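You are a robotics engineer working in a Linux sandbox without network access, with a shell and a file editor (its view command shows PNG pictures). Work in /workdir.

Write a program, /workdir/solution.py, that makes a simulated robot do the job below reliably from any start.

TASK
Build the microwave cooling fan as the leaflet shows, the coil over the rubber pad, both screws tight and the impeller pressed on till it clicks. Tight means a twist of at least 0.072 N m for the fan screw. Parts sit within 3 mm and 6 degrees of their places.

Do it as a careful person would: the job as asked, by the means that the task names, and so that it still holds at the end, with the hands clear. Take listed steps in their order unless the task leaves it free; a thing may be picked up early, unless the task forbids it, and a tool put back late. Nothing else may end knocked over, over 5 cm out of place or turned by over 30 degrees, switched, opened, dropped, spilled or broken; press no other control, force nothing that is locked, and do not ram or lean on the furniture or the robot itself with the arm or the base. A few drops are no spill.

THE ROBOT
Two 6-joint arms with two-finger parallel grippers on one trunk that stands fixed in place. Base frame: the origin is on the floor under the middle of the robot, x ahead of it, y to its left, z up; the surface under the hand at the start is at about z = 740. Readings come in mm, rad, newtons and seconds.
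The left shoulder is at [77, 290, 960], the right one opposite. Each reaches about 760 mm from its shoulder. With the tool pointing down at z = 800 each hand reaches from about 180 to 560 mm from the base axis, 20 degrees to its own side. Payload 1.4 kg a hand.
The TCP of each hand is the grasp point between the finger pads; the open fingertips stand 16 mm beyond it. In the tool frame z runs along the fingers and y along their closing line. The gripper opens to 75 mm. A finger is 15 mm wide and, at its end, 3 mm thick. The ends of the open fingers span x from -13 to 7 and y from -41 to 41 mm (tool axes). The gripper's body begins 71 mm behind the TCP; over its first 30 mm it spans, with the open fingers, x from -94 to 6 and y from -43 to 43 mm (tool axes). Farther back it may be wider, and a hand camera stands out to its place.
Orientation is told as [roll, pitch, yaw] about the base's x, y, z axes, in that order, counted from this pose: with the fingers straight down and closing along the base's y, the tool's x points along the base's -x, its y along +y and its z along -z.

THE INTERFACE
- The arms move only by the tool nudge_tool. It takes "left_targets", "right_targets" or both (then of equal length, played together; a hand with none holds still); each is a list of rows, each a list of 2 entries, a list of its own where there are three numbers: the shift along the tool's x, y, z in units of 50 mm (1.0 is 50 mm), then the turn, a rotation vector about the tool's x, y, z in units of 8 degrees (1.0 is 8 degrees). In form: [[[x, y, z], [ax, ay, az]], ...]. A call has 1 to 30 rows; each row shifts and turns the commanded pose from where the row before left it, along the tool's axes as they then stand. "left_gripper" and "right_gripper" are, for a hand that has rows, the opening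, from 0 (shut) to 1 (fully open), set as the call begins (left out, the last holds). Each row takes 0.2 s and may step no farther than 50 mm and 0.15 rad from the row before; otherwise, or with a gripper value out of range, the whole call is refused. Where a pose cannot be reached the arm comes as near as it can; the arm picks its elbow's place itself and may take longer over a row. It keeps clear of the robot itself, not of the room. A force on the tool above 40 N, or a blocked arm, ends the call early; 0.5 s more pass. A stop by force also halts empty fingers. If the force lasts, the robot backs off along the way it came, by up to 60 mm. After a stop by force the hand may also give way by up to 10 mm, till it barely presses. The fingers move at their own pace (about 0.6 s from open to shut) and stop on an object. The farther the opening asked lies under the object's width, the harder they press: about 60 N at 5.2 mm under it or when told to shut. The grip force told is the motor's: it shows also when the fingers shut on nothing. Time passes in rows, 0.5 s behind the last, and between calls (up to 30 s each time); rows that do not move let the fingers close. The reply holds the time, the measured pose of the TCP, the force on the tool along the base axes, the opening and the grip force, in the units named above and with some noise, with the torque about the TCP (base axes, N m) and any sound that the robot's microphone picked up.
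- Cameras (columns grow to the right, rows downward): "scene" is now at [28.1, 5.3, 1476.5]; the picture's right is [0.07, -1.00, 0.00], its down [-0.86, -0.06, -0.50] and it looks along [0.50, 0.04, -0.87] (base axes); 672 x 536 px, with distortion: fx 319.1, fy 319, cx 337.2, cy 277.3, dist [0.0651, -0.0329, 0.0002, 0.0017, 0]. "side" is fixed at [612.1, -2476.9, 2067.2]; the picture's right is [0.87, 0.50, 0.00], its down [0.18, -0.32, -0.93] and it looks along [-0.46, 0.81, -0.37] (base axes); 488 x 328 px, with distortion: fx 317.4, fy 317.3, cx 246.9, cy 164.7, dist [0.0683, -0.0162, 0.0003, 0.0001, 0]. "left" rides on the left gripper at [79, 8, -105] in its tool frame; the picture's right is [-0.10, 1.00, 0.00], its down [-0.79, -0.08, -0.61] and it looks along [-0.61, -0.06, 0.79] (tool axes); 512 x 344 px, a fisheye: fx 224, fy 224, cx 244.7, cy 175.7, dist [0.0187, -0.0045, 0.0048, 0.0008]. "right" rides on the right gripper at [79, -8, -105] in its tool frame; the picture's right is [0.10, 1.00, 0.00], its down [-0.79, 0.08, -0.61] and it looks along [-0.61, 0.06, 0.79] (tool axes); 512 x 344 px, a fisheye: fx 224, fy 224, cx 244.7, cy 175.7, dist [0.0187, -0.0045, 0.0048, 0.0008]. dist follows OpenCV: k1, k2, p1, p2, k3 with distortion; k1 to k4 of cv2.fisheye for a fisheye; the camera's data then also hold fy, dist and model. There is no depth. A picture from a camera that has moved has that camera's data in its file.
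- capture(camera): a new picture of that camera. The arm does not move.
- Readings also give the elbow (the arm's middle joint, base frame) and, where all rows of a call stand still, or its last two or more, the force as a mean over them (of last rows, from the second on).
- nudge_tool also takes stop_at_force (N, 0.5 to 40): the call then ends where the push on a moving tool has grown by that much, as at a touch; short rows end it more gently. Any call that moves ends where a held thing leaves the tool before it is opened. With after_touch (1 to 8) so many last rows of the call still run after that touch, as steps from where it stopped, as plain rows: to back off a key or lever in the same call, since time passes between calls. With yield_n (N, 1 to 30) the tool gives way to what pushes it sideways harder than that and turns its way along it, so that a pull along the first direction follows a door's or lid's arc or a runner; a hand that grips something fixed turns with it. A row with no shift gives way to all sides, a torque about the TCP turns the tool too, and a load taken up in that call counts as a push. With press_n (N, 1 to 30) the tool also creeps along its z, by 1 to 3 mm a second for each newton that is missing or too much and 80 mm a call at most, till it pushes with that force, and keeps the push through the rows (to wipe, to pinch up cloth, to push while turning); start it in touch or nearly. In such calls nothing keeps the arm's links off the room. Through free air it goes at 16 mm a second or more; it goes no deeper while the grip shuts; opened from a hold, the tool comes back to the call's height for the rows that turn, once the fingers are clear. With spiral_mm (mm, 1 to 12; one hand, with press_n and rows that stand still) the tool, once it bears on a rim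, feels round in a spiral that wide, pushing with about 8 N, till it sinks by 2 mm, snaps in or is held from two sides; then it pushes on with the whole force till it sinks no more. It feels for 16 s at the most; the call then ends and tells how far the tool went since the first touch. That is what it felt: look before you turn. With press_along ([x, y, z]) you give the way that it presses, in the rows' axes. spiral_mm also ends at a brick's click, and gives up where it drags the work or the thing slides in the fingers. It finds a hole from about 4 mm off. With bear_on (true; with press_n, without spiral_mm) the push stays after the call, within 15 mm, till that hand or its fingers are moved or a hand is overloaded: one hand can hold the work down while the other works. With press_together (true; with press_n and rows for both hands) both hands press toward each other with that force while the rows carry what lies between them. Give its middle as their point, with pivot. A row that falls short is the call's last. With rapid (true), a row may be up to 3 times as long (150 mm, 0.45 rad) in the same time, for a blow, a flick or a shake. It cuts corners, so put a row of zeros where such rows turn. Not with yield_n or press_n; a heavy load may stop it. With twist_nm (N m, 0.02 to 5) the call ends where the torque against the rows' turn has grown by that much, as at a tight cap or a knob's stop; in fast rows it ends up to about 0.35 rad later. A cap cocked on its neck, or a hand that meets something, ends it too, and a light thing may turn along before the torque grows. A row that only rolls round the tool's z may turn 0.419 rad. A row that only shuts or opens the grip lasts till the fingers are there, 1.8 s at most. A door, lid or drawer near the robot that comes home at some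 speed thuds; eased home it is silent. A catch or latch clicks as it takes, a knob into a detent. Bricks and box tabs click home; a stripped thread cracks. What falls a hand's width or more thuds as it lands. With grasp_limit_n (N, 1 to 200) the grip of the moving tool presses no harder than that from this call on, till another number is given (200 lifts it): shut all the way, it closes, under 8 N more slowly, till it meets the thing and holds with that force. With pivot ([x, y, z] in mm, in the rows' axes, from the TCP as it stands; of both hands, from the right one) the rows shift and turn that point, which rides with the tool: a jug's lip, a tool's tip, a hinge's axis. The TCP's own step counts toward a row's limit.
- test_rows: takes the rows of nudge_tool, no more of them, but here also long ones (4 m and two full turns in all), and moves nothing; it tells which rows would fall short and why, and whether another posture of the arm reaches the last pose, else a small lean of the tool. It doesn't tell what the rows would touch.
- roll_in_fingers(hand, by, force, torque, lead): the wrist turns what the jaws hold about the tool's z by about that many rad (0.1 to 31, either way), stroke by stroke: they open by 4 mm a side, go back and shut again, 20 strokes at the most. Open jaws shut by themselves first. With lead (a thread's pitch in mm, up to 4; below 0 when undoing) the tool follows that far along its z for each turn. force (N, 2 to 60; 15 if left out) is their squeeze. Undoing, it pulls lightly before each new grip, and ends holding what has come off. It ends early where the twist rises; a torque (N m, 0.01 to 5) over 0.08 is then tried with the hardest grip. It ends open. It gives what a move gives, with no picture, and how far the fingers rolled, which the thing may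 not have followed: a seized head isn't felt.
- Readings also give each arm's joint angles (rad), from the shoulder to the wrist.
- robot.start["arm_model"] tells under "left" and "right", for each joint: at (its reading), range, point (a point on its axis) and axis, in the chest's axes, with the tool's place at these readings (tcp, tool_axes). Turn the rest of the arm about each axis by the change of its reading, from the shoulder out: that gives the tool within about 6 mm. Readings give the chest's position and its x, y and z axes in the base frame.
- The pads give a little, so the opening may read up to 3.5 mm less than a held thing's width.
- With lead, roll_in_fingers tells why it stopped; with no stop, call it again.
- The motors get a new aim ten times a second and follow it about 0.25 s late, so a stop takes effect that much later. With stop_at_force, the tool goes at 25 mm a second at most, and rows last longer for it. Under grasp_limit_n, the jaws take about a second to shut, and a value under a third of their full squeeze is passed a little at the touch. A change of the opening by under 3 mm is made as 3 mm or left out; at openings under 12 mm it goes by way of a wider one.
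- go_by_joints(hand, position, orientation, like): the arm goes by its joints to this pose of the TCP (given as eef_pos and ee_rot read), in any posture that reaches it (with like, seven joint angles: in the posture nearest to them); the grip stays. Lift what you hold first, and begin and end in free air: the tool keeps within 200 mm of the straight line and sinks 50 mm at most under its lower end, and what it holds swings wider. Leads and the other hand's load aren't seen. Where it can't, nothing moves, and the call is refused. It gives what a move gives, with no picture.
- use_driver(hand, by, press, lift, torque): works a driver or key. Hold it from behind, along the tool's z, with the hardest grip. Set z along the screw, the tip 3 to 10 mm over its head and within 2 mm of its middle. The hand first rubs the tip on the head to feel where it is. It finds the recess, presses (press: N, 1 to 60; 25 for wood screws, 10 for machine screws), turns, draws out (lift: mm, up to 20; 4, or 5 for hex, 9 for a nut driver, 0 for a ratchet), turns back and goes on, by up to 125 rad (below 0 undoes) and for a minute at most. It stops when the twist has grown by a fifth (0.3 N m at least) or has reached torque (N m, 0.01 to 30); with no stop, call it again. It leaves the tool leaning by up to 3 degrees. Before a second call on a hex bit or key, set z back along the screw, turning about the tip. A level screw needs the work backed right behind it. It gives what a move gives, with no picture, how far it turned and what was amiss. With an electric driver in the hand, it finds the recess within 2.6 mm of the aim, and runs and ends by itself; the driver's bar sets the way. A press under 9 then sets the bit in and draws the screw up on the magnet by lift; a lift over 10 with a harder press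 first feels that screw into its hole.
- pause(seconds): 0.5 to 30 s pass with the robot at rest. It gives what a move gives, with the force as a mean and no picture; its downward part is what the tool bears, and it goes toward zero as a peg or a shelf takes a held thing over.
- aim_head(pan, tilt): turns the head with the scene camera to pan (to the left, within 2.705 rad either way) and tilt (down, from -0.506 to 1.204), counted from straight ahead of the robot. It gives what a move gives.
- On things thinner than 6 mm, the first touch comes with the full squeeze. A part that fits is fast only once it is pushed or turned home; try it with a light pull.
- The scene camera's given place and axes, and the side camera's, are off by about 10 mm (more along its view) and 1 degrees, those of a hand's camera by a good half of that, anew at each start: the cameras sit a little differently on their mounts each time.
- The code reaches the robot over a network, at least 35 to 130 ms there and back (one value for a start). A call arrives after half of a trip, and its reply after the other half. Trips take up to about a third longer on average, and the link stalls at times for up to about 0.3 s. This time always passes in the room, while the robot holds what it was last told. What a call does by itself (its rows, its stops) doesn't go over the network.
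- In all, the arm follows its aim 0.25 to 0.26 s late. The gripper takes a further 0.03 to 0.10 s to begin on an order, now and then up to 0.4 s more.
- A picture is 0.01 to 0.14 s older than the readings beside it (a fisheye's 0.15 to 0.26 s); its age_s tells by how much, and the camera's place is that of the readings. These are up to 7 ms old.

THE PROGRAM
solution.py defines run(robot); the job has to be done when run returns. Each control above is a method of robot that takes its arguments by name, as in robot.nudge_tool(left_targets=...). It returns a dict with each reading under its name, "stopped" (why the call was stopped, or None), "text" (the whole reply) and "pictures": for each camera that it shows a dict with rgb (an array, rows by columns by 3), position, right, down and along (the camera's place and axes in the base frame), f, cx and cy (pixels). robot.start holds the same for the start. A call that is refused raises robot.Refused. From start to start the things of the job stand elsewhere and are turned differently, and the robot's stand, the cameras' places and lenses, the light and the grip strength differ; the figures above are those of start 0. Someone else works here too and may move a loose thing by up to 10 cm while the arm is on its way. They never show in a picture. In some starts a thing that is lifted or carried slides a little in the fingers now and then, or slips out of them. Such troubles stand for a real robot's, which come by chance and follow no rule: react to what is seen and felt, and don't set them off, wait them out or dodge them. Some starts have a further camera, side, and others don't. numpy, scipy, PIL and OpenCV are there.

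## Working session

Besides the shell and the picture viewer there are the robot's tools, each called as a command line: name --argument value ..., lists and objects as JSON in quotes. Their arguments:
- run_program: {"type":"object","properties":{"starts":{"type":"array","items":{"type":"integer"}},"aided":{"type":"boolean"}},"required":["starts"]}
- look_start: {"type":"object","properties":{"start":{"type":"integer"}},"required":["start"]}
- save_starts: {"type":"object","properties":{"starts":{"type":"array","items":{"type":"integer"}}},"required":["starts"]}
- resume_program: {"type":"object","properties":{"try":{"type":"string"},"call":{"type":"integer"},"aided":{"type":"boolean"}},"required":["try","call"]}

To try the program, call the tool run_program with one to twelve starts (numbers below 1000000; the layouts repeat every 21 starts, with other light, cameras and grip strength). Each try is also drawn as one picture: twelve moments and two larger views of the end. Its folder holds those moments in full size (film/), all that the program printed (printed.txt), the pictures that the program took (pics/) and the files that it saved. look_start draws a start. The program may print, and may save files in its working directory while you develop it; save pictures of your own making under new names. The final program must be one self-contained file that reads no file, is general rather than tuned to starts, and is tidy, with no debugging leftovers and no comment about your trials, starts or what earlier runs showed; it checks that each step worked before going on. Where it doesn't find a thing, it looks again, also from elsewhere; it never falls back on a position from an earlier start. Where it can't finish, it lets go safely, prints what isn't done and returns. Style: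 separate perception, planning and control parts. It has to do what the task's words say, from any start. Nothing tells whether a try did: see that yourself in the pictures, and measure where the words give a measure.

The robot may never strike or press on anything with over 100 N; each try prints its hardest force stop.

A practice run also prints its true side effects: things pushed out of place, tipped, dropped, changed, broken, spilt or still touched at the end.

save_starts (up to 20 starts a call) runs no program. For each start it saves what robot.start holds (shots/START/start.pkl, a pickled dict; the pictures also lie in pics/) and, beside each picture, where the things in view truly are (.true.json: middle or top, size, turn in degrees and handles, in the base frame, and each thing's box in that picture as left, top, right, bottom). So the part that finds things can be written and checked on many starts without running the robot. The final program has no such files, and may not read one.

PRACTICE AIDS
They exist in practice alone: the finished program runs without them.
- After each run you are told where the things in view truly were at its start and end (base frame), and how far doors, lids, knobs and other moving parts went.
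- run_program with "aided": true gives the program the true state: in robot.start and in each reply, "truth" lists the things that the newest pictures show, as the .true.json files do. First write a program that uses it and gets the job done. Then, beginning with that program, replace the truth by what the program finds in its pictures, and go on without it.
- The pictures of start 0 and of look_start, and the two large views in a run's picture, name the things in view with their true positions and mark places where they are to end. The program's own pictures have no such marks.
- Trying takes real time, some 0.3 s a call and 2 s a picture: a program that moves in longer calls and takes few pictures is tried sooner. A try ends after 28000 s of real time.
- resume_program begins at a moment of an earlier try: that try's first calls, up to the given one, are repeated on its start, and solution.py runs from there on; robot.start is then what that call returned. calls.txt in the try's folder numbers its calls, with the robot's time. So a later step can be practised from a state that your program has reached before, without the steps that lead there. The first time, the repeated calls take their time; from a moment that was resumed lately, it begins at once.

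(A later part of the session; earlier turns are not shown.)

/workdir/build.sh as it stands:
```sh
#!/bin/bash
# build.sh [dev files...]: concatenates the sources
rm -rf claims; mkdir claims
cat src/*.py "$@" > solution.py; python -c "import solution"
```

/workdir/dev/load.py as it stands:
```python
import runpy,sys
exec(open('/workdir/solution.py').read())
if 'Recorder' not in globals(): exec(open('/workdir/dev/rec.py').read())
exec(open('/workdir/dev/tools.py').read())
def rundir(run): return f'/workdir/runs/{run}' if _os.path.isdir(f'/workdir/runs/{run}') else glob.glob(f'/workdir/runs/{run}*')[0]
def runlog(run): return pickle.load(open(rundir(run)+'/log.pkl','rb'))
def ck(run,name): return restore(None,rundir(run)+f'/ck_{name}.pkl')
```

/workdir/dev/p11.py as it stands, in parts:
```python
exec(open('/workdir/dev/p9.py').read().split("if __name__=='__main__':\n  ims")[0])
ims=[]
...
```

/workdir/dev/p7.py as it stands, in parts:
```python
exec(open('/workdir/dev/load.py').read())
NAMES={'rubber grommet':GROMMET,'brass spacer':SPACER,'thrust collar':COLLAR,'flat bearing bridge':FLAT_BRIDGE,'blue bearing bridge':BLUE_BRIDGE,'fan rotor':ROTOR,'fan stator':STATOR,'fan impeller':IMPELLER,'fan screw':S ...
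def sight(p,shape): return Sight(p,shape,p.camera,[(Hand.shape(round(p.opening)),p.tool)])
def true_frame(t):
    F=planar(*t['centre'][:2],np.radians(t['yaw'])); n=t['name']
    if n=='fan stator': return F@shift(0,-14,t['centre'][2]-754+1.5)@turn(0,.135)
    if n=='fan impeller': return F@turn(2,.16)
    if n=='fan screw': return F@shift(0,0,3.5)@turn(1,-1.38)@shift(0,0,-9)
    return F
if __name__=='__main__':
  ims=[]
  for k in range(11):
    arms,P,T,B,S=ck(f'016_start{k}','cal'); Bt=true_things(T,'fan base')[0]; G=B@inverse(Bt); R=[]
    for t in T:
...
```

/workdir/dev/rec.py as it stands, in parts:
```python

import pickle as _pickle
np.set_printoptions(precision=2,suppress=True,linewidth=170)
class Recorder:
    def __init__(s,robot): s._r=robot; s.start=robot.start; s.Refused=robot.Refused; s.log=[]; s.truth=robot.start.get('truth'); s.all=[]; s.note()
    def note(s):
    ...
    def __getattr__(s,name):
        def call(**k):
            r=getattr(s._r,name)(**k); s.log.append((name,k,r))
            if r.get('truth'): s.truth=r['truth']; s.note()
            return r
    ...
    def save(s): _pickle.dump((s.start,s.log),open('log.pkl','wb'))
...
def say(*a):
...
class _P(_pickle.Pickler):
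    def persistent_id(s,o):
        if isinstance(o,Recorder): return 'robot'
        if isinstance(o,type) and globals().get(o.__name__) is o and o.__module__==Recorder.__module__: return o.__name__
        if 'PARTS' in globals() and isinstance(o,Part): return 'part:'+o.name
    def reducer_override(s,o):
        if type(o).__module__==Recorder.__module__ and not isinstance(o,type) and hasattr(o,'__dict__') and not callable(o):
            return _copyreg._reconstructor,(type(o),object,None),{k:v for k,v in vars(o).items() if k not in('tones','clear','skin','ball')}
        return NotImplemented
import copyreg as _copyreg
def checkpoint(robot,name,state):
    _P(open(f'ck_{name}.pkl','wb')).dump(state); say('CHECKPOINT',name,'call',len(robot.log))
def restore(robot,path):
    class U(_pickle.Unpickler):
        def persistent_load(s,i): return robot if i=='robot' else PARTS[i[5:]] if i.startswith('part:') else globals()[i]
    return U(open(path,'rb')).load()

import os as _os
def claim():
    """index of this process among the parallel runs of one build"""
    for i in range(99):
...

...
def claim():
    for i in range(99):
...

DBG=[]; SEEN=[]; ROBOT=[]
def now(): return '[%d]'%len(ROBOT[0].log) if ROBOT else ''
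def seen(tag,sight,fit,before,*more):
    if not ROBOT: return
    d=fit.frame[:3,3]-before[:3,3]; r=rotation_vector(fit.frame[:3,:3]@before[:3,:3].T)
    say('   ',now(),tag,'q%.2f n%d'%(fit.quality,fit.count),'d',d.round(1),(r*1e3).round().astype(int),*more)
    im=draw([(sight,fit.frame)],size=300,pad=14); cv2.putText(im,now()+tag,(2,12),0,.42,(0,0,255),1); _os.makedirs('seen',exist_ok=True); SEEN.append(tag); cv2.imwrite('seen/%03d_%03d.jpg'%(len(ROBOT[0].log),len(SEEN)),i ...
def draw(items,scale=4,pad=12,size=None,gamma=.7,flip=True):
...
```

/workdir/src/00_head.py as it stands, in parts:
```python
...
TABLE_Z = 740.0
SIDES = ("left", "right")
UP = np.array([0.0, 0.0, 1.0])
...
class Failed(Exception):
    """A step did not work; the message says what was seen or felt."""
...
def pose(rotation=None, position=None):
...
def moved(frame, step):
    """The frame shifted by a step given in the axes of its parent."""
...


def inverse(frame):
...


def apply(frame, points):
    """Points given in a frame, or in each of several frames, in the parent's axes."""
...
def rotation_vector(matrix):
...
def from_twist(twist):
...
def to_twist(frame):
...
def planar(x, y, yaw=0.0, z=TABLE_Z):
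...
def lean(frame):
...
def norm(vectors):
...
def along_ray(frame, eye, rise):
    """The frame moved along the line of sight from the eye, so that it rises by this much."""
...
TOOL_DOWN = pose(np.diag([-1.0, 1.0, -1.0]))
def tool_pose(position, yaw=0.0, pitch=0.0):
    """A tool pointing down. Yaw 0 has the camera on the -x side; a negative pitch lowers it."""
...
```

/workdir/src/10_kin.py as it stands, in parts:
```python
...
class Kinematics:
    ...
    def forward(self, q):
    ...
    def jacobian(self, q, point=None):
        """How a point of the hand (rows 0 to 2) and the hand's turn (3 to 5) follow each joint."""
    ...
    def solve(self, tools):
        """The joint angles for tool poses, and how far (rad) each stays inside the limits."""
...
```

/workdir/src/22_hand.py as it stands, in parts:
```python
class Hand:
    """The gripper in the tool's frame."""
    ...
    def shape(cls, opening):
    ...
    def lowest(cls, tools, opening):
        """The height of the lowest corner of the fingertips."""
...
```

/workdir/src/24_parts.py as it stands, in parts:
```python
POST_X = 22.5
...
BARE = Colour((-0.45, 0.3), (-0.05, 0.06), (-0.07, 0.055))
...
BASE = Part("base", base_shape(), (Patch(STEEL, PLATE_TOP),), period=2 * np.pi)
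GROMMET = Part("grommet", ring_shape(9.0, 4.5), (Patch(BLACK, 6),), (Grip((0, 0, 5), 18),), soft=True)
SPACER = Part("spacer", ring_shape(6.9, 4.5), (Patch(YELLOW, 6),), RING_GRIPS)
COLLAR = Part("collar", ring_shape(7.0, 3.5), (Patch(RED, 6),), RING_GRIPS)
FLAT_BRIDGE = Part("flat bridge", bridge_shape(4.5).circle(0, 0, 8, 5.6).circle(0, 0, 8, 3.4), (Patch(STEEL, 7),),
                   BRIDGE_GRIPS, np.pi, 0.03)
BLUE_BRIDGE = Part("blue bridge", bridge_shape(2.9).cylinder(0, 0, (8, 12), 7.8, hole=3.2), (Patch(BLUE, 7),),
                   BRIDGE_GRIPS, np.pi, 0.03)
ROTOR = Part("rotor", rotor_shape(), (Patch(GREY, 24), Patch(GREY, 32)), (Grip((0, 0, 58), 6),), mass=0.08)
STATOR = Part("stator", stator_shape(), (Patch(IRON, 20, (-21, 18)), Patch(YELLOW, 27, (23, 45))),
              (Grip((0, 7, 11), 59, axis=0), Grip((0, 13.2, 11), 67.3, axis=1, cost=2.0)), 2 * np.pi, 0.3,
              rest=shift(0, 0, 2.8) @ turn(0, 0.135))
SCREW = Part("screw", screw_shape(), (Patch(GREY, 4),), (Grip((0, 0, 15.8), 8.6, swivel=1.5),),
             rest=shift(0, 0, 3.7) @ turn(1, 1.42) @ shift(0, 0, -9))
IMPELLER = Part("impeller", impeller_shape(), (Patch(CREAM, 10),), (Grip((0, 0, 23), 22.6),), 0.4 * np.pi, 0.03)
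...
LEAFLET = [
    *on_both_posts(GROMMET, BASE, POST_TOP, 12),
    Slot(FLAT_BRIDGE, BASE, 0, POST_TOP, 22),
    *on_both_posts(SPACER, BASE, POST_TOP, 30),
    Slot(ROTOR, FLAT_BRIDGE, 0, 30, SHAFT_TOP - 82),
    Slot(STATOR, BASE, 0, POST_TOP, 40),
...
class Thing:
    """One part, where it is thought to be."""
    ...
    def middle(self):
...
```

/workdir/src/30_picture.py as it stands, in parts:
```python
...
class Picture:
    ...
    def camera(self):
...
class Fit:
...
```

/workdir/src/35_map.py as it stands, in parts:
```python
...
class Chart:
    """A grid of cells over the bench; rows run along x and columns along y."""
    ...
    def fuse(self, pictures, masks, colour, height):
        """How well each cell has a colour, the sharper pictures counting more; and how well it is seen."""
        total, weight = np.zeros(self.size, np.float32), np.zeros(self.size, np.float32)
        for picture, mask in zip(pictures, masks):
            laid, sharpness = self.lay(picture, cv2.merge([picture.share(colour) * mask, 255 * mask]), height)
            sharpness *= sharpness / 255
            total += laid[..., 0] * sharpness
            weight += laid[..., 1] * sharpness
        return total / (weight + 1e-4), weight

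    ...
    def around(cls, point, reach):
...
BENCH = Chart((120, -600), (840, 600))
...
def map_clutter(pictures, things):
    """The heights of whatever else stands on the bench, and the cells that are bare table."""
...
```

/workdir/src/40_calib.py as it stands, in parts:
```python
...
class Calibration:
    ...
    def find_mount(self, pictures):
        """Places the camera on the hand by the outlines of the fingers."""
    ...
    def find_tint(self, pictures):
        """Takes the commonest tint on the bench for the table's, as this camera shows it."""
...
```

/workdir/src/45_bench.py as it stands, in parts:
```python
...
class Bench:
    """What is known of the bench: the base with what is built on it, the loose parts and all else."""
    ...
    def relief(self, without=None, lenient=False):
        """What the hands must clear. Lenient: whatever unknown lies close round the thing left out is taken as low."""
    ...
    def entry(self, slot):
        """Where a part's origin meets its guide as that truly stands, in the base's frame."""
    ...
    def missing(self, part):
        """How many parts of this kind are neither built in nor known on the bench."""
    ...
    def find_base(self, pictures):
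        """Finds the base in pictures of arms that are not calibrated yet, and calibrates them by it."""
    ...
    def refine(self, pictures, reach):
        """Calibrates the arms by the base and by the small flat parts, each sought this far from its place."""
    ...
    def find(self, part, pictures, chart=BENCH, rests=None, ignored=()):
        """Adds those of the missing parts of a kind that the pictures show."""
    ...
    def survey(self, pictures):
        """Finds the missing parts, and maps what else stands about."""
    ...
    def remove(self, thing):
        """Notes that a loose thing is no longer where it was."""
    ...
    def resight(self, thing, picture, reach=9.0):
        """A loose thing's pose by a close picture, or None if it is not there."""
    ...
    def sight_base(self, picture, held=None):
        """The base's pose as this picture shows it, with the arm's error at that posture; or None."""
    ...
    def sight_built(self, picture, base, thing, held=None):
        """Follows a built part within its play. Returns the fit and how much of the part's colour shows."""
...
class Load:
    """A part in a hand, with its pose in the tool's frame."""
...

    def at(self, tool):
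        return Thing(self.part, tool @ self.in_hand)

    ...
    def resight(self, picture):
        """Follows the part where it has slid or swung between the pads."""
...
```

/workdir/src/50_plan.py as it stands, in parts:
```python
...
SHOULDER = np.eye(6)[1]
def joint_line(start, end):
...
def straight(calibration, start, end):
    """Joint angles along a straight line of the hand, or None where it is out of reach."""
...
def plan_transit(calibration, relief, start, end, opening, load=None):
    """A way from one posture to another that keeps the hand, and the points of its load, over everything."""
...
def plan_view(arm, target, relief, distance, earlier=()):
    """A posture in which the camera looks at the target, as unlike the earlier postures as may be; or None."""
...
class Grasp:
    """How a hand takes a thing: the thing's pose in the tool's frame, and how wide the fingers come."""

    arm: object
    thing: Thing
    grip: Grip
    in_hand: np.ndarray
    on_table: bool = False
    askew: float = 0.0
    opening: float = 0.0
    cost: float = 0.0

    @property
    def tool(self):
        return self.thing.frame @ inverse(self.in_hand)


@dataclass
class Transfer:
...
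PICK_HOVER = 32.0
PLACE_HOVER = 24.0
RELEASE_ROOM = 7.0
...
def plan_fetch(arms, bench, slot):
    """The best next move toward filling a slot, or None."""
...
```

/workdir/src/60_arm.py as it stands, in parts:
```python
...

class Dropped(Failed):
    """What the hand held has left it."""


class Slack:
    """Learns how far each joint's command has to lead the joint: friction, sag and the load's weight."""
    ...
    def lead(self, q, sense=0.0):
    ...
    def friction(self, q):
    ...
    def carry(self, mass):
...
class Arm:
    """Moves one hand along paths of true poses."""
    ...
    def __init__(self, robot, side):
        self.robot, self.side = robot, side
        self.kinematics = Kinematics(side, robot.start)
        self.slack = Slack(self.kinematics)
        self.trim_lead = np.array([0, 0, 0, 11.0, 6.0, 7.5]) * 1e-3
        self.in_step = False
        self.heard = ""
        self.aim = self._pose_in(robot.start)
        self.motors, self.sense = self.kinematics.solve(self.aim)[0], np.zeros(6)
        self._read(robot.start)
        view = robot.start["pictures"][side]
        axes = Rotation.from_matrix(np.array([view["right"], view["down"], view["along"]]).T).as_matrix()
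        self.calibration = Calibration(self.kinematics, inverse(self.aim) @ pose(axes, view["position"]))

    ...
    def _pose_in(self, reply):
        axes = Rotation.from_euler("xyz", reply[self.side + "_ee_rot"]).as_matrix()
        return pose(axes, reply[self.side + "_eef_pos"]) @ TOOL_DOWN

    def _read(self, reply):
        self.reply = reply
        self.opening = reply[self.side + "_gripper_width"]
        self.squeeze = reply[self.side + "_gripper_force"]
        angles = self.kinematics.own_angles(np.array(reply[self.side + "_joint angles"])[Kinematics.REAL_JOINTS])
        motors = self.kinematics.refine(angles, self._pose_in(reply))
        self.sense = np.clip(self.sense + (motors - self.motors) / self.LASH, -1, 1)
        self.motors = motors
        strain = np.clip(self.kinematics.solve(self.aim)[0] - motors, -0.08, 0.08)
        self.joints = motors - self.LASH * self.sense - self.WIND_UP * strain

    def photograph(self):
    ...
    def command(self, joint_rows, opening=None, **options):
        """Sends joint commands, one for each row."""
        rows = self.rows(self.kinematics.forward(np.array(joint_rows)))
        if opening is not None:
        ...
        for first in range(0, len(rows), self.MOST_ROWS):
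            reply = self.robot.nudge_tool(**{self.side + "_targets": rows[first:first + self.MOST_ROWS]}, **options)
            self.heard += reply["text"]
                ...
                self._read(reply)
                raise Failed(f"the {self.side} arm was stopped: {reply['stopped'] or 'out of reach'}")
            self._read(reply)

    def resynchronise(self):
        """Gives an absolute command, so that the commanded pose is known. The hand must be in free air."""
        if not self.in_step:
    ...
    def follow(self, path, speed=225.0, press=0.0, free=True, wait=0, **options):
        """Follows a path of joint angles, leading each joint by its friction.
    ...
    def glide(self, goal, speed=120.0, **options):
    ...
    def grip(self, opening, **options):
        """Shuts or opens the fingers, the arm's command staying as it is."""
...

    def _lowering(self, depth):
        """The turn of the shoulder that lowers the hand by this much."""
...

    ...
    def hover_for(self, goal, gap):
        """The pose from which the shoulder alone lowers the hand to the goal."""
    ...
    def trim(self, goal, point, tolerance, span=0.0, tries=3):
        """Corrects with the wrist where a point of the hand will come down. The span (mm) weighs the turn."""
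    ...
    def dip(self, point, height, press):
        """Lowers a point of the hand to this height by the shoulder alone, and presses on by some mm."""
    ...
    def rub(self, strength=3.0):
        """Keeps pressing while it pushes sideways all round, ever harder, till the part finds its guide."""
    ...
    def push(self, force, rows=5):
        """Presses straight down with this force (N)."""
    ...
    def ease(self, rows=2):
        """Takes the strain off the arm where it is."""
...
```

```bash
cd /workdir && cat >> src/50_plan.py <<'E'


def least_seen(arm, bench, pictures):
    """The place on this arm's side of the bench that the pictures show worst."""
    centres = BENCH.centres()
    seen = cv2.blur(np.sqrt(BENCH.fuse(pictures, [picture.clear for picture in pictures], BARE, 1)[1]), (41, 41))
    distances = norm(centres - arm.kinematics.root[:2])
    wanted = ((cv2.blur(bench.bare.astype(np.float32), (61, 61)) > 0.7) & (distances < 640)
              & (norm(centres - bench.base.middle[:2]) < 400) & (centres[..., 1] * arm.kinematics.root[1] > 0))
    return np.r_[centres[np.unravel_index(np.where(wanted, seen, np.inf).argmin(), seen.shape)], TABLE_Z]
E
python - <<'E'
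def sub(f,a,b,n=1):
    s=open(f).read(); assert s.count(a)>=1,(f,a); open(f,'w').write(s.replace(a,b,n))
f='src/60_arm.py'
sub(f,'''        self.heard = ""
''','''        self.heard = ""
        self.load = None
''')
sub(f,'''                raise Failed(f"the {self.side} arm was stopped: {reply['stopped'] or 'out of reach'}")
            self._read(reply)
''','''                raise Failed(f"the {self.side} arm was stopped: {reply['stopped'] or 'out of reach'}")
            self._read(reply)
            if self.load and self.opening < self.load.least_opening:
                raise Failed(f"the {self.load.part.name} has slipped from the fingers")
''')
sub(f,'''class Dropped(Failed):
    """What the hand held has left it."""


''','')
sub(f,'''    def _lowering(self''','''    def take(self, load):
        self.load = load
        self.slack.carry(load.part.mass)

    def release(self, opening):
        self.load = None
        self.slack.carry(0.0)
        self.grip(min(opening, Hand.FULL_OPENING), grasp_limit_n=200)

    def rise(self, height, speed=120.0):
        """Goes straight up, or by the shoulder where that is out of reach."""
        path = straight(self.calibration, self.tool, moved(self.tool, height * UP))
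        self.follow(joint_line(self.joints, self.joints - self._lowering(height)) if path is None else path, speed, free=False)

    def _lowering(self''')
sub('src/45_bench.py','''    def at(self, tool):''','''    @property
    def least_opening(self):
        """An opening under which the pads cannot be holding the part."""
        return max(2.0, 0.7 * self.grip.width - 3)

    def at(self, tool):''')
E
cat > src/70_scout.py <<'E'


# ======================================================================
# Control: moving about and looking round
# ======================================================================

class Crew:
    """The two arms at the bench. One works while the other waits at its side."""

    # Poses of the left hand (x, y, yaw, pitch), high and near the robot; the right hand's are mirrored.
    WAITING = (255, 470, 0.5, 0.0)
    FIRST_VIEWS = ((300, 400, 0, -0.55), (320, 270, -0.5, -0.35), (290, 240, 0, 0.1), (330, 110, 0, -0.55),
                   (300, 40, -0.9, 0), (290, 300, 0, -0.1), WAITING)
    HEIGHT = 950.0

    def __init__(self, robot):
        self.arms = [Arm(robot, side) for side in SIDES]
        self.bench = Bench()
        self.pictures = []
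        self.working = None

    def posture(self, arm, x, y, yaw, pitch):
        side = np.sign(arm.kinematics.root[1])
        return arm.calibration.joints(tool_pose((x, side * y, self.HEIGHT), side * yaw, pitch))[0]

    def travel(self, arm, joints, opening=None):
        """Brings an arm to a posture, over all that stands on the bench."""
        if self.working not in (None, arm):
            self.withdraw()
        self.working = arm
        arm.resynchronise()
        widest = max(opening or 0, arm.opening)
        arm.follow(plan_transit(arm.calibration, self.bench.relief(), arm.joints, joints, widest, arm.load), opening=opening)

    def approach(self, arm, tool, opening=None):
        joints, margin = arm.calibration.joints(tool)
        if margin < 0.01:
            raise Failed(f"the {arm.side} arm does not reach there")
        self.travel(arm, joints, opening)

    def withdraw(self):
        if self.working:
            self.travel(self.working, self.posture(self.working, *self.WAITING))
            self.working = None

    def view(self, arm, target, distance, earlier=()):
        """A picture of a place, in a list; the list is empty if this arm cannot look there."""
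        postures = np.array([picture.joints for picture in earlier if picture.arm is arm])
        joints = plan_view(arm, target, self.bench.relief(), distance, postures)
        if joints is None:
            return []
        self.travel(arm, joints, Hand.FULL_OPENING)
        return [arm.photograph()]

    def views(self, target, distances):
        """Pictures of a place from several sides, by the working arm or else by the other."""
        pictures = []
        for arm in sorted(self.arms, key=lambda arm: arm is not self.working):
            for distance in distances[len(pictures):]:
                pictures += self.view(arm, target, distance, pictures)
        return pictures

    def wake(self):
        """Brings both arms to their sides, and finds how their cameras sit."""
        for arm in self.arms:
            arm.resynchronise()
            arm.follow(joint_line(arm.joints, self.posture(arm, *self.WAITING)), opening=Hand.FULL_OPENING)
            wide = arm.photograph()
            arm.grip(35)
            arm.calibration.find_mount([wide, arm.photograph()])

    def glance(self):
        """Finds the base and the leaflet from near the robot, before any hand goes out over the bench."""
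        for arm in self.arms:
            pictures = []
            for view in self.FIRST_VIEWS:
                arm.follow(joint_line(arm.joints, self.posture(arm, *view)), opening=Hand.FULL_OPENING)
                pictures.append(arm.photograph())
            arm.calibration.find_tint(pictures)
            self.pictures += pictures
        self.bench.find_base(self.pictures)
        self.bench.refine(self.pictures, 16)
        self.bench.clutter, self.bench.bare = map_clutter(self.pictures, self.bench.things)
        self.bench.clutter[self.bench.clutter > TABLE_Z + 25] += 55

    def tour(self):
        """Looks at the base from many postures, which calibrates the arms, and over the whole bench."""
        for arm in self.arms:
            pictures = []
            for distance in (290, 330, 270, 310):
                pictures += self.view(arm, self.bench.base.middle, distance, pictures)
            self.pictures += pictures
            for _ in range(3):
                self.pictures += self.view(arm, least_seen(arm, self.bench, self.pictures), 290)
        self.bench.refine(self.pictures, 8)
        self.bench.survey(self.pictures)
        self.bench.refine(self.pictures, 2)
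        self.bench.clutter, self.bench.bare = map_clutter(self.pictures, self.bench.things)

    def seek(self, part, near=None):
        """Looks for a missing part: round a place, then in the first pictures, then afresh all over the bench."""
        bench, wanted = self.bench, self.bench.missing(part)
        if near is not None:
            bench.find(part, self.views(np.r_[near[:2], TABLE_Z], (280, 250)), Chart.around(near, 140))
        if bench.missing(part) == wanted:
            bench.find(part, self.pictures, ignored=bench.vacated)
        if bench.missing(part) == wanted:
            pictures = []
            for arm in sorted(self.arms, key=lambda arm: arm is not self.working):
                for _ in range(5):
                    pictures += self.view(arm, least_seen(arm, bench, pictures), 270)
            bench.find(part, pictures)
E
cat > src/80_handle.py <<'E'


# ======================================================================
# Control: handling the parts
# ======================================================================

class Gone(Failed):
    """A thing is not where it was last seen."""

    def __init__(self, thing):
        super().__init__(f"the {thing.part.name} is not where it was")
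        self.thing = thing


def pick(crew, grasp):
    """Takes a loose thing up. Returns False, with empty fingers, if it lies otherwise than planned for."""
    arm, thing, bench = grasp.arm, grasp.thing, crew.bench
    crew.approach(arm, moved(grasp.tool, PICK_HOVER * UP), grasp.opening)
    planned, frame = thing.frame, bench.resight(thing, arm.photograph())
    if frame is None:
        raise Gone(thing)
    thing.frame = frame
    if norm(to_twist(inverse(planned) @ frame)[3:]) > 0.2:
        return False
    for attempt in range(3):
        arm.glide(moved(grasp.tool, 1.0 * grasp.on_table * UP), speed=80, press=9.0 * grasp.on_table)
        picture = arm.photograph()
        above = (Hand.lowest(arm.tool, arm.opening) - TABLE_Z) * grasp.on_table
        thing.frame = moved(thing.frame, np.clip(above, -3, 3) * UP)
        frame = bench.resight(thing, picture, reach=4.0)
        in_hand = inverse(arm.tool) @ (thing.frame if frame is None else frame)
        thing.frame = moved(arm.tool @ in_hand, -np.clip(above, -3, 3) * UP)
        error = apply(in_hand, grasp.grip.point) - apply(grasp.in_hand, grasp.grip.point)
        say('   ', now(), 'contact above %.1f'%above, 'error', error) #DBG
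        if norm(error * (1, 0.7, 0.7)) < 2.2 + 0.8 * attempt and above < 4:
            break
        arm.rise(16)
    else:
        raise Failed(f"the fingers do not come down round the {thing.part.name}")
    arm.grip(0, grasp_limit_n=SOFT_SQUEEZE[0] if thing.part.soft else 200)
    load = Load(thing.part, grasp.grip, in_hand)
    say('   ', now(), 'closed %.1f %.1f N'%(arm.opening, arm.squeeze), load.in_hand[:3,3]) #DBG
    if not load.least_opening < arm.opening < grasp.grip.width + 1.5 + 12 * bool(grasp.askew):
        raise Failed(f"the fingers did not get hold of the {thing.part.name}")
    bench.remove(thing)
    arm.take(load)
    arm.rise(PICK_HOVER - 6)
    if thing.part.soft:
        arm.grip(0, grasp_limit_n=SOFT_SQUEEZE[1])
    say('   ', now(), 'lifted %.1f %.1f N'%(arm.opening, arm.squeeze)) #DBG
    return True


SOFT_SQUEEZE = [10.0, 4.0]


def set_down(crew, arm, frame):
    """Puts the load on the table in this pose."""
    load = arm.load
    crew.approach(arm, moved(frame @ inverse(load.in_hand), PLACE_HOVER * UP))
    load.resight(arm.photograph())
    arm.glide(moved(frame @ inverse(load.in_hand), 1.0 * UP), speed=60, press=6.0)
    thing = load.at(arm.tool)
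    thing.frame = moved(frame, (thing.frame - frame)[:3, 3] * (1, 1, 0))
    arm.ease()
    arm.release(arm.opening + 18)
    crew.bench.loose.append(thing)
    arm.rise(PICK_HOVER)


class Fitting:
    """Brings the load of an arm onto its guide, and down to its seat."""

    GAP = 5.0
    SUNK = 3.5
    PRESS = 13.0

    def __init__(self, crew, arm, slot, goal):
        self.crew, self.bench, self.arm, self.slot, self.load = crew, crew.bench, arm, slot, arm.load
        self.base = self.bench.base.frame
        self.turned = (inverse(self.base) @ goal)[:3, :3]

    def tool_for(self, point):
        """The hand's pose that has the part's origin at this point of the base's frame."""
        return self.base @ pose(self.turned, point) @ inverse(self.load.in_hand)

    @property
    def place(self):
        """The part's pose in the base's frame."""
        return inverse(self.base) @ self.arm.tool @ self.load.in_hand

    @property
    def depth(self):
        return self.slot.entry - self.place[2, 3]

    def look(self):
        picture = self.arm.photograph()
        self.load.resight(picture)
        held = self.load.at(picture.tool)
        self.base = self.bench.sight_base(picture, held)
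        if self.base is None:
            raise Gone(self.bench.base)
        for thing in self.bench.built:
            if thing.part is self.slot.guide:
                self.bench.sight_built(picture, self.base, thing, held)
        say('   ', now(), 'look: off entry', self.place[:3,3]-self.bench.entry(self.slot), 'turn', (rotation_vector(self.place[:3,:3]@self.turned.T)*1e3).round(), 'open %.1f'%self.arm.opening) #DBG
        return picture

    def engage(self):
        """Lowers the part onto its guide and feels for it, again and again till it sinks."""
        arm, slot, load = self.arm, self.slot, self.load
        self.crew.approach(arm, self.tool_for(self.bench.entry(slot) + PLACE_HOVER * UP))
        self.look()
        for attempt in range(7):
            arm.glide(arm.hover_for(self.tool_for(self.bench.entry(slot)), self.GAP), speed=60)
            self.look()
            goal, origin = self.tool_for(self.bench.entry(slot)), load.in_hand[:3, 3]
            miss = arm.trim(goal, origin, 0.35, span=POST_X * slot.part.keyed)
            arm.dip(origin, apply(goal, origin)[2], self.PRESS)
            say('   ', now(), 'trim miss %.2f dip depth %.1f'%(miss, self.depth), self.place[:3,3]-self.bench.entry(slot)) #DBG
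            if self.depth < self.SUNK:
                arm.rub()
                say('   ', now(), 'rub depth %.1f'%self.depth, self.place[:3,3]-self.bench.entry(slot)) #DBG
            picture = self.look()
            if self.depth > self.SUNK and norm((self.place[:3, 3] - self.bench.entry(slot))[:2]) < 2.5:
                return
            if abs(self.depth) < self.SUNK:
                touching = along_ray(load.at(arm.tool).frame, picture.camera[:3, 3], 0.7 * self.depth)
                load.in_hand = inverse(arm.tool) @ touching
            arm.rise(13 + max(self.depth, 0))
        raise Failed(f"the {slot.part.name} does not go onto the {slot.guide.name}")

    def seat(self):
        """Slides the part down its guide, shaking it free where it sticks."""
        arm, slot = self.arm, self.slot
        arm.glide(self.tool_for(slot.frame[:3, 3] + UP), speed=50, press=7.0)
        for attempt in range(3):
            say('   ', now(), 'seat', self.place[:3,3]-slot.frame[:3,3], arm.reply[arm.side+'_ft_force']) #DBG
            if self.place[2, 3] < slot.seat + 2.5:
                return
            arm.rub()
            arm.push(8.0 + 4 * attempt)
        say('    NOT SEATED') #DBG

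    def let_go(self):
        arm = self.arm
        self.look() #DBG
        self.bench.built.append(Thing(self.slot.part, pose(self.turned, self.slot.frame[:3, 3])))
        arm.ease()
        arm.release(self.load.grip.width + RELEASE_ROOM)
        top = max(apply(thing.frame, thing.part.shape.points)[:, 2].max() for thing in self.bench.assembly)
        arm.rise(max(top + 12 - Hand.lowest(arm.tool, arm.opening), 25))
        picture = arm.photograph()
        base = self.bench.sight_base(picture)
        if base is not None:
            self.bench.sight_built(picture, base, self.bench.built[-1])
E
cat > src/90_job.py <<'E'


# ======================================================================
# The job
# ======================================================================

def fetch(crew, slot):
    """Gets a part for this slot into a hand. Returns the arm and the pose in which the part is to end."""
    bench = crew.bench
    for _ in range(8):
        if not any(thing.part is slot.part for thing in bench.loose):
            crew.seek(slot.part)
        transfer = plan_fetch(crew.arms, bench, slot)
        if transfer is None:
            raise Failed(f"no {slot.part.name} lies within reach")
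        grasp = transfer.grasp
        say(now(), 'PLAN', slot.part.name, grasp.arm.side, 'relay' if transfer.relay else '', 'cost %.1f'%transfer.cost, grasp.thing.middle, 'tilt %.2f %.2f'%(np.pi-lean(grasp.tool), np.pi-lean(transfer.goal@inverse(grasp.in_hand))), 'J6 %.1f'%grasp.arm.calibration.joints(transfer.goal@inverse(grasp.in_hand))[0][5], 'grip', grasp.grip.width) #DBG
        try:
            if not pick(crew, grasp):
                continue
        except Gone:
            say('  GONE') #DBG
            bench.remove(grasp.thing)
            crew.seek(slot.part, grasp.thing.middle)
            continue
        if not transfer.relay:
            return grasp.arm, transfer.goal
        set_down(crew, grasp.arm, transfer.goal)
    raise Failed(f"the {slot.part.name} could not be taken up")


def fill(crew, slot):
    arm, goal = fetch(crew, slot)
    fitting = Fitting(crew, arm, slot, goal)
    fitting.engage()
    fitting.seat()
    fitting.let_go()
E
python - <<'E'
def sub(f,a,b,n=1):
    s=open(f).read(); assert s.count(a)>=1,(f,a); open(f,'w').write(s.replace(a,b,n))
sub('src/35_map.py','''        total, weight = np.zeros(self.size, np.float32), np.zeros(self.size, np.float32)''','''        total, weight = np.zeros(self.size, np.float32), np.zeros(self.size, np.float32)''')
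f='dev/rec.py'
s=open(f).read()
s=s.replace('''            r=getattr(s._r,name)(**k); s.log.append((name,k,r))''','''            r=getattr(s._r,name)(**k); s.log.append((name,k,{a:b for a,b in r.items() if a not in('pictures',)}))
            extra=[l for l in r['text'].split('\\n') if l and not l.startswith(('left_','right_','chest','head','t:','truth','The truth'))]
            if extra and name!='capture': say('    >>',now(),name,' | '.join(extra)[:330])''')
s=s.replace("s.log=[]; s.truth","s.log=[]; s.first=0; s.truth")
s=s.replace('''        if 'PARTS' in globals() and isinstance(o,Part): return 'part:'+o.name
''','''        if 'PARTS' in globals() and isinstance(o,Part): return 'part:'+o.name
        if isinstance(o,np.ndarray) and o.dtype==np.uint8 and o.ndim==3 and o.size>3e5:
            h='%08x%08x'%(_zlib.crc32(o.tobytes()),_zlib.adler32(o.tobytes())); p=f'/workdir/store/{h}.npy'
            if not _os.path.exists(p): np.save(p,o)
            return 'rgb:'+h
''')
s=s.replace("return robot if i=='robot' else","return robot if i=='robot' else np.load(f'/workdir/store/{i[4:]}.npy') if i.startswith('rgb:') else")
s=s.replace("import pickle as _pickle","import pickle as _pickle, zlib as _zlib, os as _os, time as _time")
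s=s.replace("say('CHECKPOINT',name,'call',len(robot.log))","say('CHECKPOINT',name,'call',robot.first+len(robot.log),'t',robot.log[-1][2]['t'] if robot.log else 0,'cpu %.0f'%_time.process_time())")
s=s.replace("'[%d]'%len(ROBOT[0].log)","'[%d]'%(ROBOT[0].first+len(ROBOT[0].log))")
s=s.replace("cv2.imwrite('seen/%03d_%03d.jpg'%(len(ROBOT[0].log),len(SEEN)),im)","n='seen/%04d_%03d'%(ROBOT[0].first+len(ROBOT[0].log),len(SEEN)); cv2.imwrite(n+'.jpg',im); _P(open(n+'.pkl','wb')).dump((tag,sight,fit,before))")
a=s.index('import os as _os\ndef claim():\n    """'); b=s.index('import os as _os\ndef claim():\n    for'); s=s[:a]+s[b:]
s=s.replace("if k not in('tones','clear','skin','ball')}","if k not in('tones','clear','skin','ball','reply','heard')}|({'heard':''} if hasattr(o,'heard') else {})")
s+='''
NAMES={'rubber grommet':GROMMET,'brass spacer':SPACER,'thrust collar':COLLAR,'flat bearing bridge':FLAT_BRIDGE,'blue bearing bridge':BLUE_BRIDGE,'fan rotor':ROTOR,'fan stator':STATOR,'fan impeller':IMPELLER,'fan screw':SCREW,'fan base':BASE}
def report(robot,reach=75):
    """true poses, in the base's frame, of what is near the base"""
    B=[t for t in robot.truth or [] if t['name']=='fan base']
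    if not B: return say('   truth: no base in view')
    F=inverse(planar(*B[0]['centre'][:2],np.radians(B[0]['yaw']))); out=[]
    for t in robot.truth:
        p=apply(F,t['centre'])
        if norm(p[:2])<reach and t is not B[0]: out.append('%s(%.0f %.0f %.0f y%d t%d)'%(t['name'].split()[-1],*p,(t['yaw']-B[0]['yaw']+180)%360-180,t['tilt']))
    say('   truth: base',B[0]['centre'],B[0]['yaw'],B[0]['tilt'],*out)
'''
open(f,'w').write(s)
E
mkdir -p store; cat > dev/r1.py <<'E'
def run(robot):
    robot=Recorder(robot); ROBOT.append(robot); k=claim(); crew=Crew(robot)
    if k%2: SOFT_SQUEEZE[1]=10.
    say('claim',k,SOFT_SQUEEZE)
    try:
        crew.wake(); crew.glance(); checkpoint(robot,'glance',crew); crew.tour(); checkpoint(robot,'0',crew)
        say('missing',[p.name for p in Bench.SEARCH_ORDER if crew.bench.missing(p)])
        for i,slot in enumerate(LEAFLET[:10]):
            fill(crew,slot); report(robot); checkpoint(robot,str(i+1),crew)
    except Failed as e: say('FAILED',e); report(robot)
    finally: checkpoint(robot,'end',crew); robot.save()
E
./build.sh dev/rec.py dev/r1.py && python - <<'E'
exec(open('/workdir/dev/load.py').read())
arms,b,T=ck('016_start4','bench'); A,P,_=ck('016_start4','survey')
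P=[p for p in P if p.tag in('first','park')]
for p in P: p.arm=arms[p.arm.side]; p._values=None
for a in arms.values(): print(least_seen(a,b,P), least_seen(a,b,[]))
E
```

```text
[691. 195. 740.] [249.   1. 740.]
[ 659. -113.  740.] [ 169. -267.  740.]
```

```bash
cd /workdir && python - <<'E'
f='src/50_plan.py'; s=open(f).read(); i=s.index('def least_seen')
s=s[:i]+'''def least_seen(arm, bench, pictures):
    """The place on this arm's side of the bench where one more picture adds most."""
    centres = BENCH.centres()
    sharpness = np.sqrt(BENCH.fuse(pictures, [picture.clear for picture in pictures], BARE, 1)[1])
    table = (cv2.blur(bench.bare.astype(np.float32), (41, 41)) > 0.4) & (norm(centres - bench.base.middle[:2]) < 440)
    own = table & (centres[..., 1] * np.sign(arm.kinematics.root[1]) > -20)
    gain = cv2.blur(own * np.maximum(1 - sharpness, 0) ** 2, (111, 111))
    gain[~own | (norm(centres - arm.kinematics.root[:2]) > 640)] = 0
    return np.r_[centres[np.unravel_index(gain.argmax(), gain.shape)], TABLE_Z]
'''
open(f,'w').write(s)
E
./build.sh dev/rec.py dev/r1.py && python - <<'E'
exec(open('/workdir/dev/load.py').read())
arms,b,T=ck('016_start4','bench'); A,P,_=ck('016_start4','survey')
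P=[p for p in P if p.tag in('first','park')]
for p in P: p.arm=arms[p.arm.side]; p._values=None
for a in arms.values(): print(least_seen(a,b,P), least_seen(a,b,[]))
E
```

```text
[673. 117. 740.] [545.  91. 740.]
[663. -91. 740.] [ 255. -207.  740.]
```

run_program --starts '[1,5]' --aided true

```text
start 1: the program crashed; ended at 58 s after 38 calls; force stops 0; side effects: none; picture: runs/017_start1/film.png
truly, at the start (base frame, mm): fan base middle [462.0, -37.0, 776.0], turned -91.0 degrees; rubber grommet middle [271.0, -81.0, 745.0], turned -16.0 degrees; brass spacer middle [360.0, -179.0, 745.0], turned -62.0 degrees; brass spacer middle [370.0, 218.0, 745.0], turned 91.0 degrees; rubber grommet middle [249.0, -10.0, 745.0], turned -174.0 degrees; brass spacer middle [370.0, 108.0, 745.0], turned 52.0 degrees; brass spacer middle [272.0, 249.0, 745.0], turned 45.0 degrees; flat bearing bridge middle [350.0, 290.0, 744.0], turned -164.0 degrees; fan rotor middle [305.0, 163.0, 781.0], turned 53.0 degrees; fan stator middle [338.0, -3.0, 754.0], turned 166.0 degrees; blue bearing bridge middle [231.0, 125.0, 746.0], turned -88.0 degrees; thrust collar middle [333.0, -88.0, 745.0], turned -10.0 degrees; fan impeller middle [523.0, -188.0, 753.0], turned 81.0 degrees; fan screw middle [369.0, -134.0, 744.0], turned -176.0 degrees; fan screw middle [428.0, -185.0, 744.0], turned 96.0 degrees; stator rest middle [446.0, 260.0, 745.0], turned -90.0 degrees
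truly, at the end (base frame, mm): fan base middle [462.0, -37.0, 776.0], turned -91.0 degrees; rubber grommet middle [271.0, -81.0, 745.0], turned -16.0 degrees; brass spacer middle [360.0, -179.0, 745.0], turned -62.0 degrees; brass spacer middle [370.0, 218.0, 745.0], turned 91.0 degrees; rubber grommet middle [249.0, -10.0, 745.0], turned -174.0 degrees; brass spacer middle [370.0, 108.0, 745.0], turned 52.0 degrees; brass spacer middle [272.0, 249.0, 745.0], turned 45.0 degrees; flat bearing bridge middle [350.0, 290.0, 744.0], turned -164.0 degrees; fan rotor middle [305.0, 163.0, 781.0], turned 53.0 degrees; fan stator middle [338.0, -3.0, 754.0], turned 166.0 degrees; blue bearing bridge middle [231.0, 125.0, 746.0], turned -88.0 degrees; thrust collar middle [333.0, -88.0, 745.0], turned -10.0 degrees; fan impeller middle [523.0, -188.0, 753.0], turned 81.0 degrees; fan screw middle [369.0, -134.0, 744.0], turned -176.0 degrees; fan screw middle [428.0, -185.0, 744.0], turned 96.0 degrees; green screwdriver middle [493.0, -377.0, 755.0], turned 31.0 degrees
Traceback (most recent call last):
  File "solution.py", line 2229, in run
    crew.wake(); crew.glance(); checkpoint(robot,'glance',crew); crew.tour(); checkpoint(robot,'0',crew)
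                                ~~~~~~~~~~^^^^^^^^^^^^^^^^^^^^^
  File "solution.py", line 2182, in checkpoint
    _P(open(f'ck_{name}.pkl','wb')).dump(state); say('CHECKPOINT',name,'call',robot.first+len(robot.log),'t',robot.log[-1][2]['t'] if robot.log else 0,'cpu %.0f'%_time.process_time())
                                                                                                             ~~~~~~~~~~~~~~~~^^^^^
KeyError: 't'

During handling of the above exception, another exception occurred:

Traceback (most recent call last):
  File "solution.py", line 2234, in run
    finally: checkpoint(robot,'end',crew); robot.save()
             ~~~~~~~~~~^^^^^^^^^^^^^^^^^^
  File "solution.py", line 2182, in checkpoint
    _P(open(f'ck_{name}.pkl','wb')).dump(state); say('CHECKPOINT',name,'call',robot.first+len(robot.log),'t',robot.log[-1][2]['t'] if robot.log else 0,'cpu %.0f'%_time.process_time())
                                                                                                             ~~~~~~~~~~~~~~~~^^^^^
KeyError: 't'

start 5: the program crashed; ended at 54 s after 38 calls; force stops 0; side effects: none; picture: runs/017_start5/film.png
truly, at the start (base frame, mm): fan base middle [362.0, -56.0, 776.0], turned 51.0 degrees; rubber grommet middle [605.0, 45.0, 745.0], turned -8.0 degrees; brass spacer middle [549.0, -170.0, 745.0], turned -168.0 degrees; brass spacer middle [559.0, 126.0, 745.0], turned 35.0 degrees; rubber grommet middle [518.0, -79.0, 745.0], turned -172.0 degrees; brass spacer middle [581.0, -62.0, 745.0], turned 124.0 degrees; brass spacer middle [537.0, 193.0, 745.0], turned -80.0 degrees; flat bearing bridge middle [594.0, 218.0, 744.0], turned 95.0 degrees; fan rotor middle [513.0, 160.0, 781.0], turned 43.0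 degrees; fan stator middle [496.0, 28.0, 754.0], turned 73.0 degrees; blue bearing bridge middle [254.0, -133.0, 746.0], turned 23.0 degrees; thrust collar middle [602.0, -135.0, 745.0], turned -158.0 degrees; fan impeller middle [379.0, -261.0, 753.0], turned -4.0 degrees; fan screw middle [308.0, 70.0, 744.0], turned 134.0 degrees; fan screw middle [209.0, -100.0, 743.0], turned -153.0 degrees; fan screw block middle [277.0, -206.0, 748.0], turned -135.0 degrees
truly, at the end (base frame, mm): fan base middle [362.0, -56.0, 776.0], turned 51.0 degrees; rubber grommet middle [605.0, 45.0, 745.0], turned -8.0 degrees; brass spacer middle [549.0, -170.0, 745.0], turned -168.0 degrees; brass spacer middle [559.0, 126.0, 745.0], turned 35.0 degrees; rubber grommet middle [518.0, -79.0, 745.0], turned -172.0 degrees; brass spacer middle [581.0, -62.0, 745.0], turned 124.0 degrees; brass spacer middle [537.0, 193.0, 745.0], turned -80.0 degrees; flat bearing bridge middle [594.0, 218.0, 744.0], turned 95.0 degrees; fan rotor middle [513.0, 160.0, 781.0], turned 43.0 degrees; fan stator middle [496.0, 28.0, 754.0], turned 73.0 degrees; blue bearing bridge middle [254.0, -133.0, 746.0], turned 23.0 degrees; thrust collar middle [602.0, -135.0, 745.0], turned -158.0 degrees; fan impeller middle [379.0, -261.0, 753.0], turned -4.0 degrees; fan screw middle [308.0, 70.0, 744.0], turned 134.0 degrees; fan screw middle [209.0, -100.0, 743.0], turned -153.0 degrees; green screwdriver middle [268.0, -320.0, 755.0], turned -54.0 degrees
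Traceback (most recent call last):
  File "solution.py", line 2229, in run
    crew.wake(); crew.glance(); checkpoint(robot,'glance',crew); crew.tour(); checkpoint(robot,'0',crew)
                                ~~~~~~~~~~^^^^^^^^^^^^^^^^^^^^^
  File "solution.py", line 2182, in checkpoint
    _P(open(f'ck_{name}.pkl','wb')).dump(state); say('CHECKPOINT',name,'call',robot.first+len(robot.log),'t',robot.log[-1][2]['t'] if robot.log else 0,'cpu %.0f'%_time.process_time())
                                                                                                             ~~~~~~~~~~~~~~~~^^^^^
KeyError: 't'

During handling of the above exception, another exception occurred:

Traceback (most recent call last):
  File "solution.py", line 2234, in run
    finally: checkpoint(robot,'end',crew); robot.save()
             ~~~~~~~~~~^^^^^^^^^^^^^^^^^^
  File "solution.py", line 2182, in checkpoint
    _P(open(f'ck_{name}.pkl','wb')).dump(state); say('CHECKPOINT',name,'call',robot.first+len(robot.log),'t',robot.log[-1][2]['t'] if robot.log else 0,'cpu %.0f'%_time.process_time())
                                                                                                             ~~~~~~~~~~~~~~~~^^^^^
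KeyError: 't'
```

```bash
cd /workdir && python - <<'E'
f='dev/rec.py'; s=open(f).read()
s=s.replace("robot.log[-1][2]['t'] if robot.log else 0","max([r.get('t',0) for _,_,r in robot.log[-9:]]+[0])")
open(f,'w').write(s)
E
cat > dev/fake.py <<'E'
"""smoke test: kinematic robot without physics; perception runs on stale pictures and its results are overridden"""
exec(open('/workdir/dev/load.py').read())
import copy
START=pickle.load(open('/workdir/shots/1/start.pkl','rb'))
class Fake:
    class Refused(Exception): pass
    def __init__(s): s.start=START; s.state={k:v for k,v in START.items() if k!='pictures'}; s.aim={}; s.q={}; s.arms={}; s.t=0; s.width=0; s.n=0
    def put(s,h,aim):
        a=s.arms[h]; k=a.kinematics; c,m=k.solve(aim)
        if m<-.02: print('  fake: margin',m,c)
        q=s.q.get(h,a.motors); f=a.slack.friction(q); mid=c-a.slack.lead(q); q=np.clip(q,mid-f,mid+f); s.q[h]=q; s.aim[h]=aim; T=k.forward(q)
        J=np.zeros(7); J[k.REAL_JOINTS]=k.sign*(q-k.mirror_at)
        s.state.update({h+'_eef_pos':T[:3,3].tolist(),h+'_ee_rot':Rotation.from_matrix((T@TOOL_DOWN)[:3,:3]).as_euler('xyz').tolist(),h+'_joint angles':J.tolist()})
    def reply(s): s.n+=1; return dict(s.state,t=s.t,stopped=None,text='')
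    def nudge_tool(s,**k):
        for h in SIDES:
            rows=k.get(h+'_targets',[]); assert len(rows)<=30
            for d,r in rows:
                assert norm(np.array(d))<=1 and norm(np.array(r))*np.radians(8)<=.15
                s.put(h,s.aim.get(h,s.arms[h].aim)@from_twist(np.r_[np.array(d)*50,np.array(r)*np.radians(8)])); s.t+=.2
            if h+'_gripper' in k: s.state[h+'_gripper_width']=max(75*k[h+'_gripper'],s.width)
        s.t+=.6; return s.reply()
    def go_by_joints(s,hand,position,orientation): s.put(hand,pose(Rotation.from_euler('xyz',orientation).as_matrix(),position)@TOOL_DOWN); return s.reply()
    def capture(s,camera): s.n+=1; s.t+=.2; return dict(pictures=START['pictures'],text='',stopped=None)
def stub(cls,name,result):
    real=getattr(cls,name)
    def f(self,*a,**k): r=result(self,*a,**k); real(self,*a,**k); return r() if callable(r) else r
    setattr(cls,name,f)
def keep(o,attr):
    v=getattr(o,attr).copy()
    def back(): setattr(o,attr,v); return v
    return back
def fake_crew(layout):
    robot=Fake(); crew=Crew(robot); arms,b,T=ck(f'016_start{layout}','bench'); A,P,_=ck(f'016_start{layout}','survey')
    for a in crew.arms: robot.arms[a.side]=a; a.calibration.values=arms[a.side].calibration.values; a.calibration.table_tint=arms[a.side].calibration.table_tint; robot.aim[a.side]=a.aim
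    for p in P: p.arm=robot.arms[p.arm.side]; p._values=None
    crew.bench=b; crew.pictures=P
    def rs(s,thing,p,reach=9): robot.width=thing.part.grips[0].width-1.5; return thing.frame
    stub(Bench,'resight',rs); stub(Bench,'sight_base',lambda s,*a:keep(s.base,'frame')); stub(Load,'resight',lambda s,p:keep(s,'in_hand')); stub(Bench,'sight_built',lambda s,p,b,t,*a:(lambda k:lambda:(k(),(Fit(t.frame,0,1,99),1))[1])(keep(t,'frame')))
    for a in crew.arms: a.resynchronise(); a.follow(joint_line(a.joints,crew.posture(a,*crew.WAITING)))
    return robot,crew
if __name__=='__main__':
    _os.makedirs('/tmp/fake',exist_ok=True); _os.chdir('/tmp/fake'); say=print if len(sys.argv)>3 else lambda *a:None
    robot,crew=fake_crew(int(sys.argv[1]))
    for slot in LEAFLET[:int(sys.argv[2])]:
        try: fill(crew,slot)
        except Failed as e: print('FAILED',e); break
        print(slot.part.name,'t %.0f calls %d cpu %.0f'%(robot.t,robot.n,time.process_time()))
E
./build.sh dev/rec.py dev/r1.py && python dev/fake.py 1 14
```

```text
FAILED the fingers do not come down round the grommet
```

```bash
cd /workdir && python dev/fake.py 1 14 v
```

```text
 PLAN grommet right  cost 0.5 [269.8  -78.85 745.45] tilt 0.20 0.20 J6 -1.0 grip 18
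     contact above -7.6 error [-6.99 -0.52 -3.5 ]
     contact above -7.8 error [-7.16 -0.61 -3.68]
     contact above -7.8 error [-7.16 -0.61 -3.69]
FAILED the fingers do not come down round the grommet
```

```bash
cd /workdir && python - <<'E'
f='dev/fake.py'; s=open(f).read()
s=s.replace("q=np.clip(q,mid-f,mid+f); s.q[h]=q;","q=np.clip(q,mid-f,mid+f); low=Hand.lowest(a.calibration.tool(q),20)-TABLE_Z; q=q-SHOULDER*min(low,0)/k.jacobian(q)[2,1]; s.q[h]=q;")
open(f,'w').write(s)
E
python dev/fake.py 1 14 v 2>&1 | head -50;  python dev/fake.py 1 14
```

```text
 PLAN grommet right  cost 0.5 [269.8  -78.85 745.45] tilt 0.20 0.20 J6 -1.0 grip 18
     contact above 1.0 error [0.   0.6  0.01]
     closed 16.5 0.0 N [ 1.14  0.   17.64]
     lifted 16.5 0.0 N
     look: off entry [-0.47 -0.34 23.8 ] turn [ 0. -1.  1.] open 16.5
     look: off entry [-1.06  0.8   5.  ] turn [8. 5. 1.] open 16.5
     trim miss 0.29 dip depth 12.0 [  2.15  -2.99 -12.04]
     look: off entry [  2.15  -2.99 -12.04] turn [-19. -16.   3.] open 16.5
     look: off entry [-1.05  0.81  4.87] turn [8. 5. 2.] open 16.5
     trim miss 0.33 dip depth 12.0 [  2.15  -3.06 -12.04]
     look: off entry [  2.15  -3.06 -12.04] turn [-19. -16.   1.] open 16.5
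     look: off entry [-1.05  0.81  4.87] turn [8. 5. 2.] open 16.5
     trim miss 0.33 dip depth 12.0 [  2.15  -3.06 -12.04]
     look: off entry [  2.15  -3.06 -12.04] turn [-19. -16.   1.] open 16.5
     look: off entry [-1.05  0.81  4.87] turn [8. 5. 2.] open 16.5
     trim miss 0.33 dip depth 12.0 [  2.15  -3.06 -12.04]
     look: off entry [  2.15  -3.06 -12.04] turn [-19. -16.   1.] open 16.5
     look: off entry [-1.05  0.8   4.87] turn [8. 5. 2.] open 16.5
     trim miss 0.33 dip depth 12.0 [  2.15  -3.06 -12.04]
     look: off entry [  2.15  -3.06 -12.04] turn [-19. -16.   1.] open 16.5
     look: off entry [-1.05  0.8   4.87] turn [8. 5. 2.] open 16.5
     trim miss 0.33 dip depth 12.0 [  2.15  -3.06 -12.04]
     look: off entry [  2.15  -3.06 -12.04] turn [-19. -16.   1.] open 16.5
     look: off entry [-1.05  0.8   4.86] turn [8. 5. 2.] open 16.5
     trim miss 0.33 dip depth 12.0 [  2.15  -3.06 -12.04]
     look: off entry [  2.15  -3.06 -12.04] turn [-19. -16.   1.] open 16.5
FAILED the grommet does not go onto the base
FAILED the grommet does not go onto the base
```

```bash
cd /workdir && sed -i 's/^def fake_crew(layout):/def fake_crew(layout):\n    Fitting.PRESS=5.5/' dev/fake.py && python dev/fake.py 1 14; python dev/fake.py 5 14 | tail -1
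```

```text
grommet t 34 calls 25 cpu 2
grommet t 63 calls 47 cpu 3
flat bridge t 96 calls 69 cpu 4
spacer t 130 calls 91 cpu 5
spacer t 157 calls 110 cpu 7
rotor t 184 calls 130 cpu 8
stator t 216 calls 151 cpu 9
spacer t 241 calls 170 cpu 10
spacer t 266 calls 189 cpu 10
blue bridge t 297 calls 209 cpu 11
screw t 324 calls 228 cpu 12
screw t 379 calls 261 cpu 16
collar t 402 calls 280 cpu 17
impeller t 424 calls 299 cpu 18
FAILED there is no free way for the arm
```

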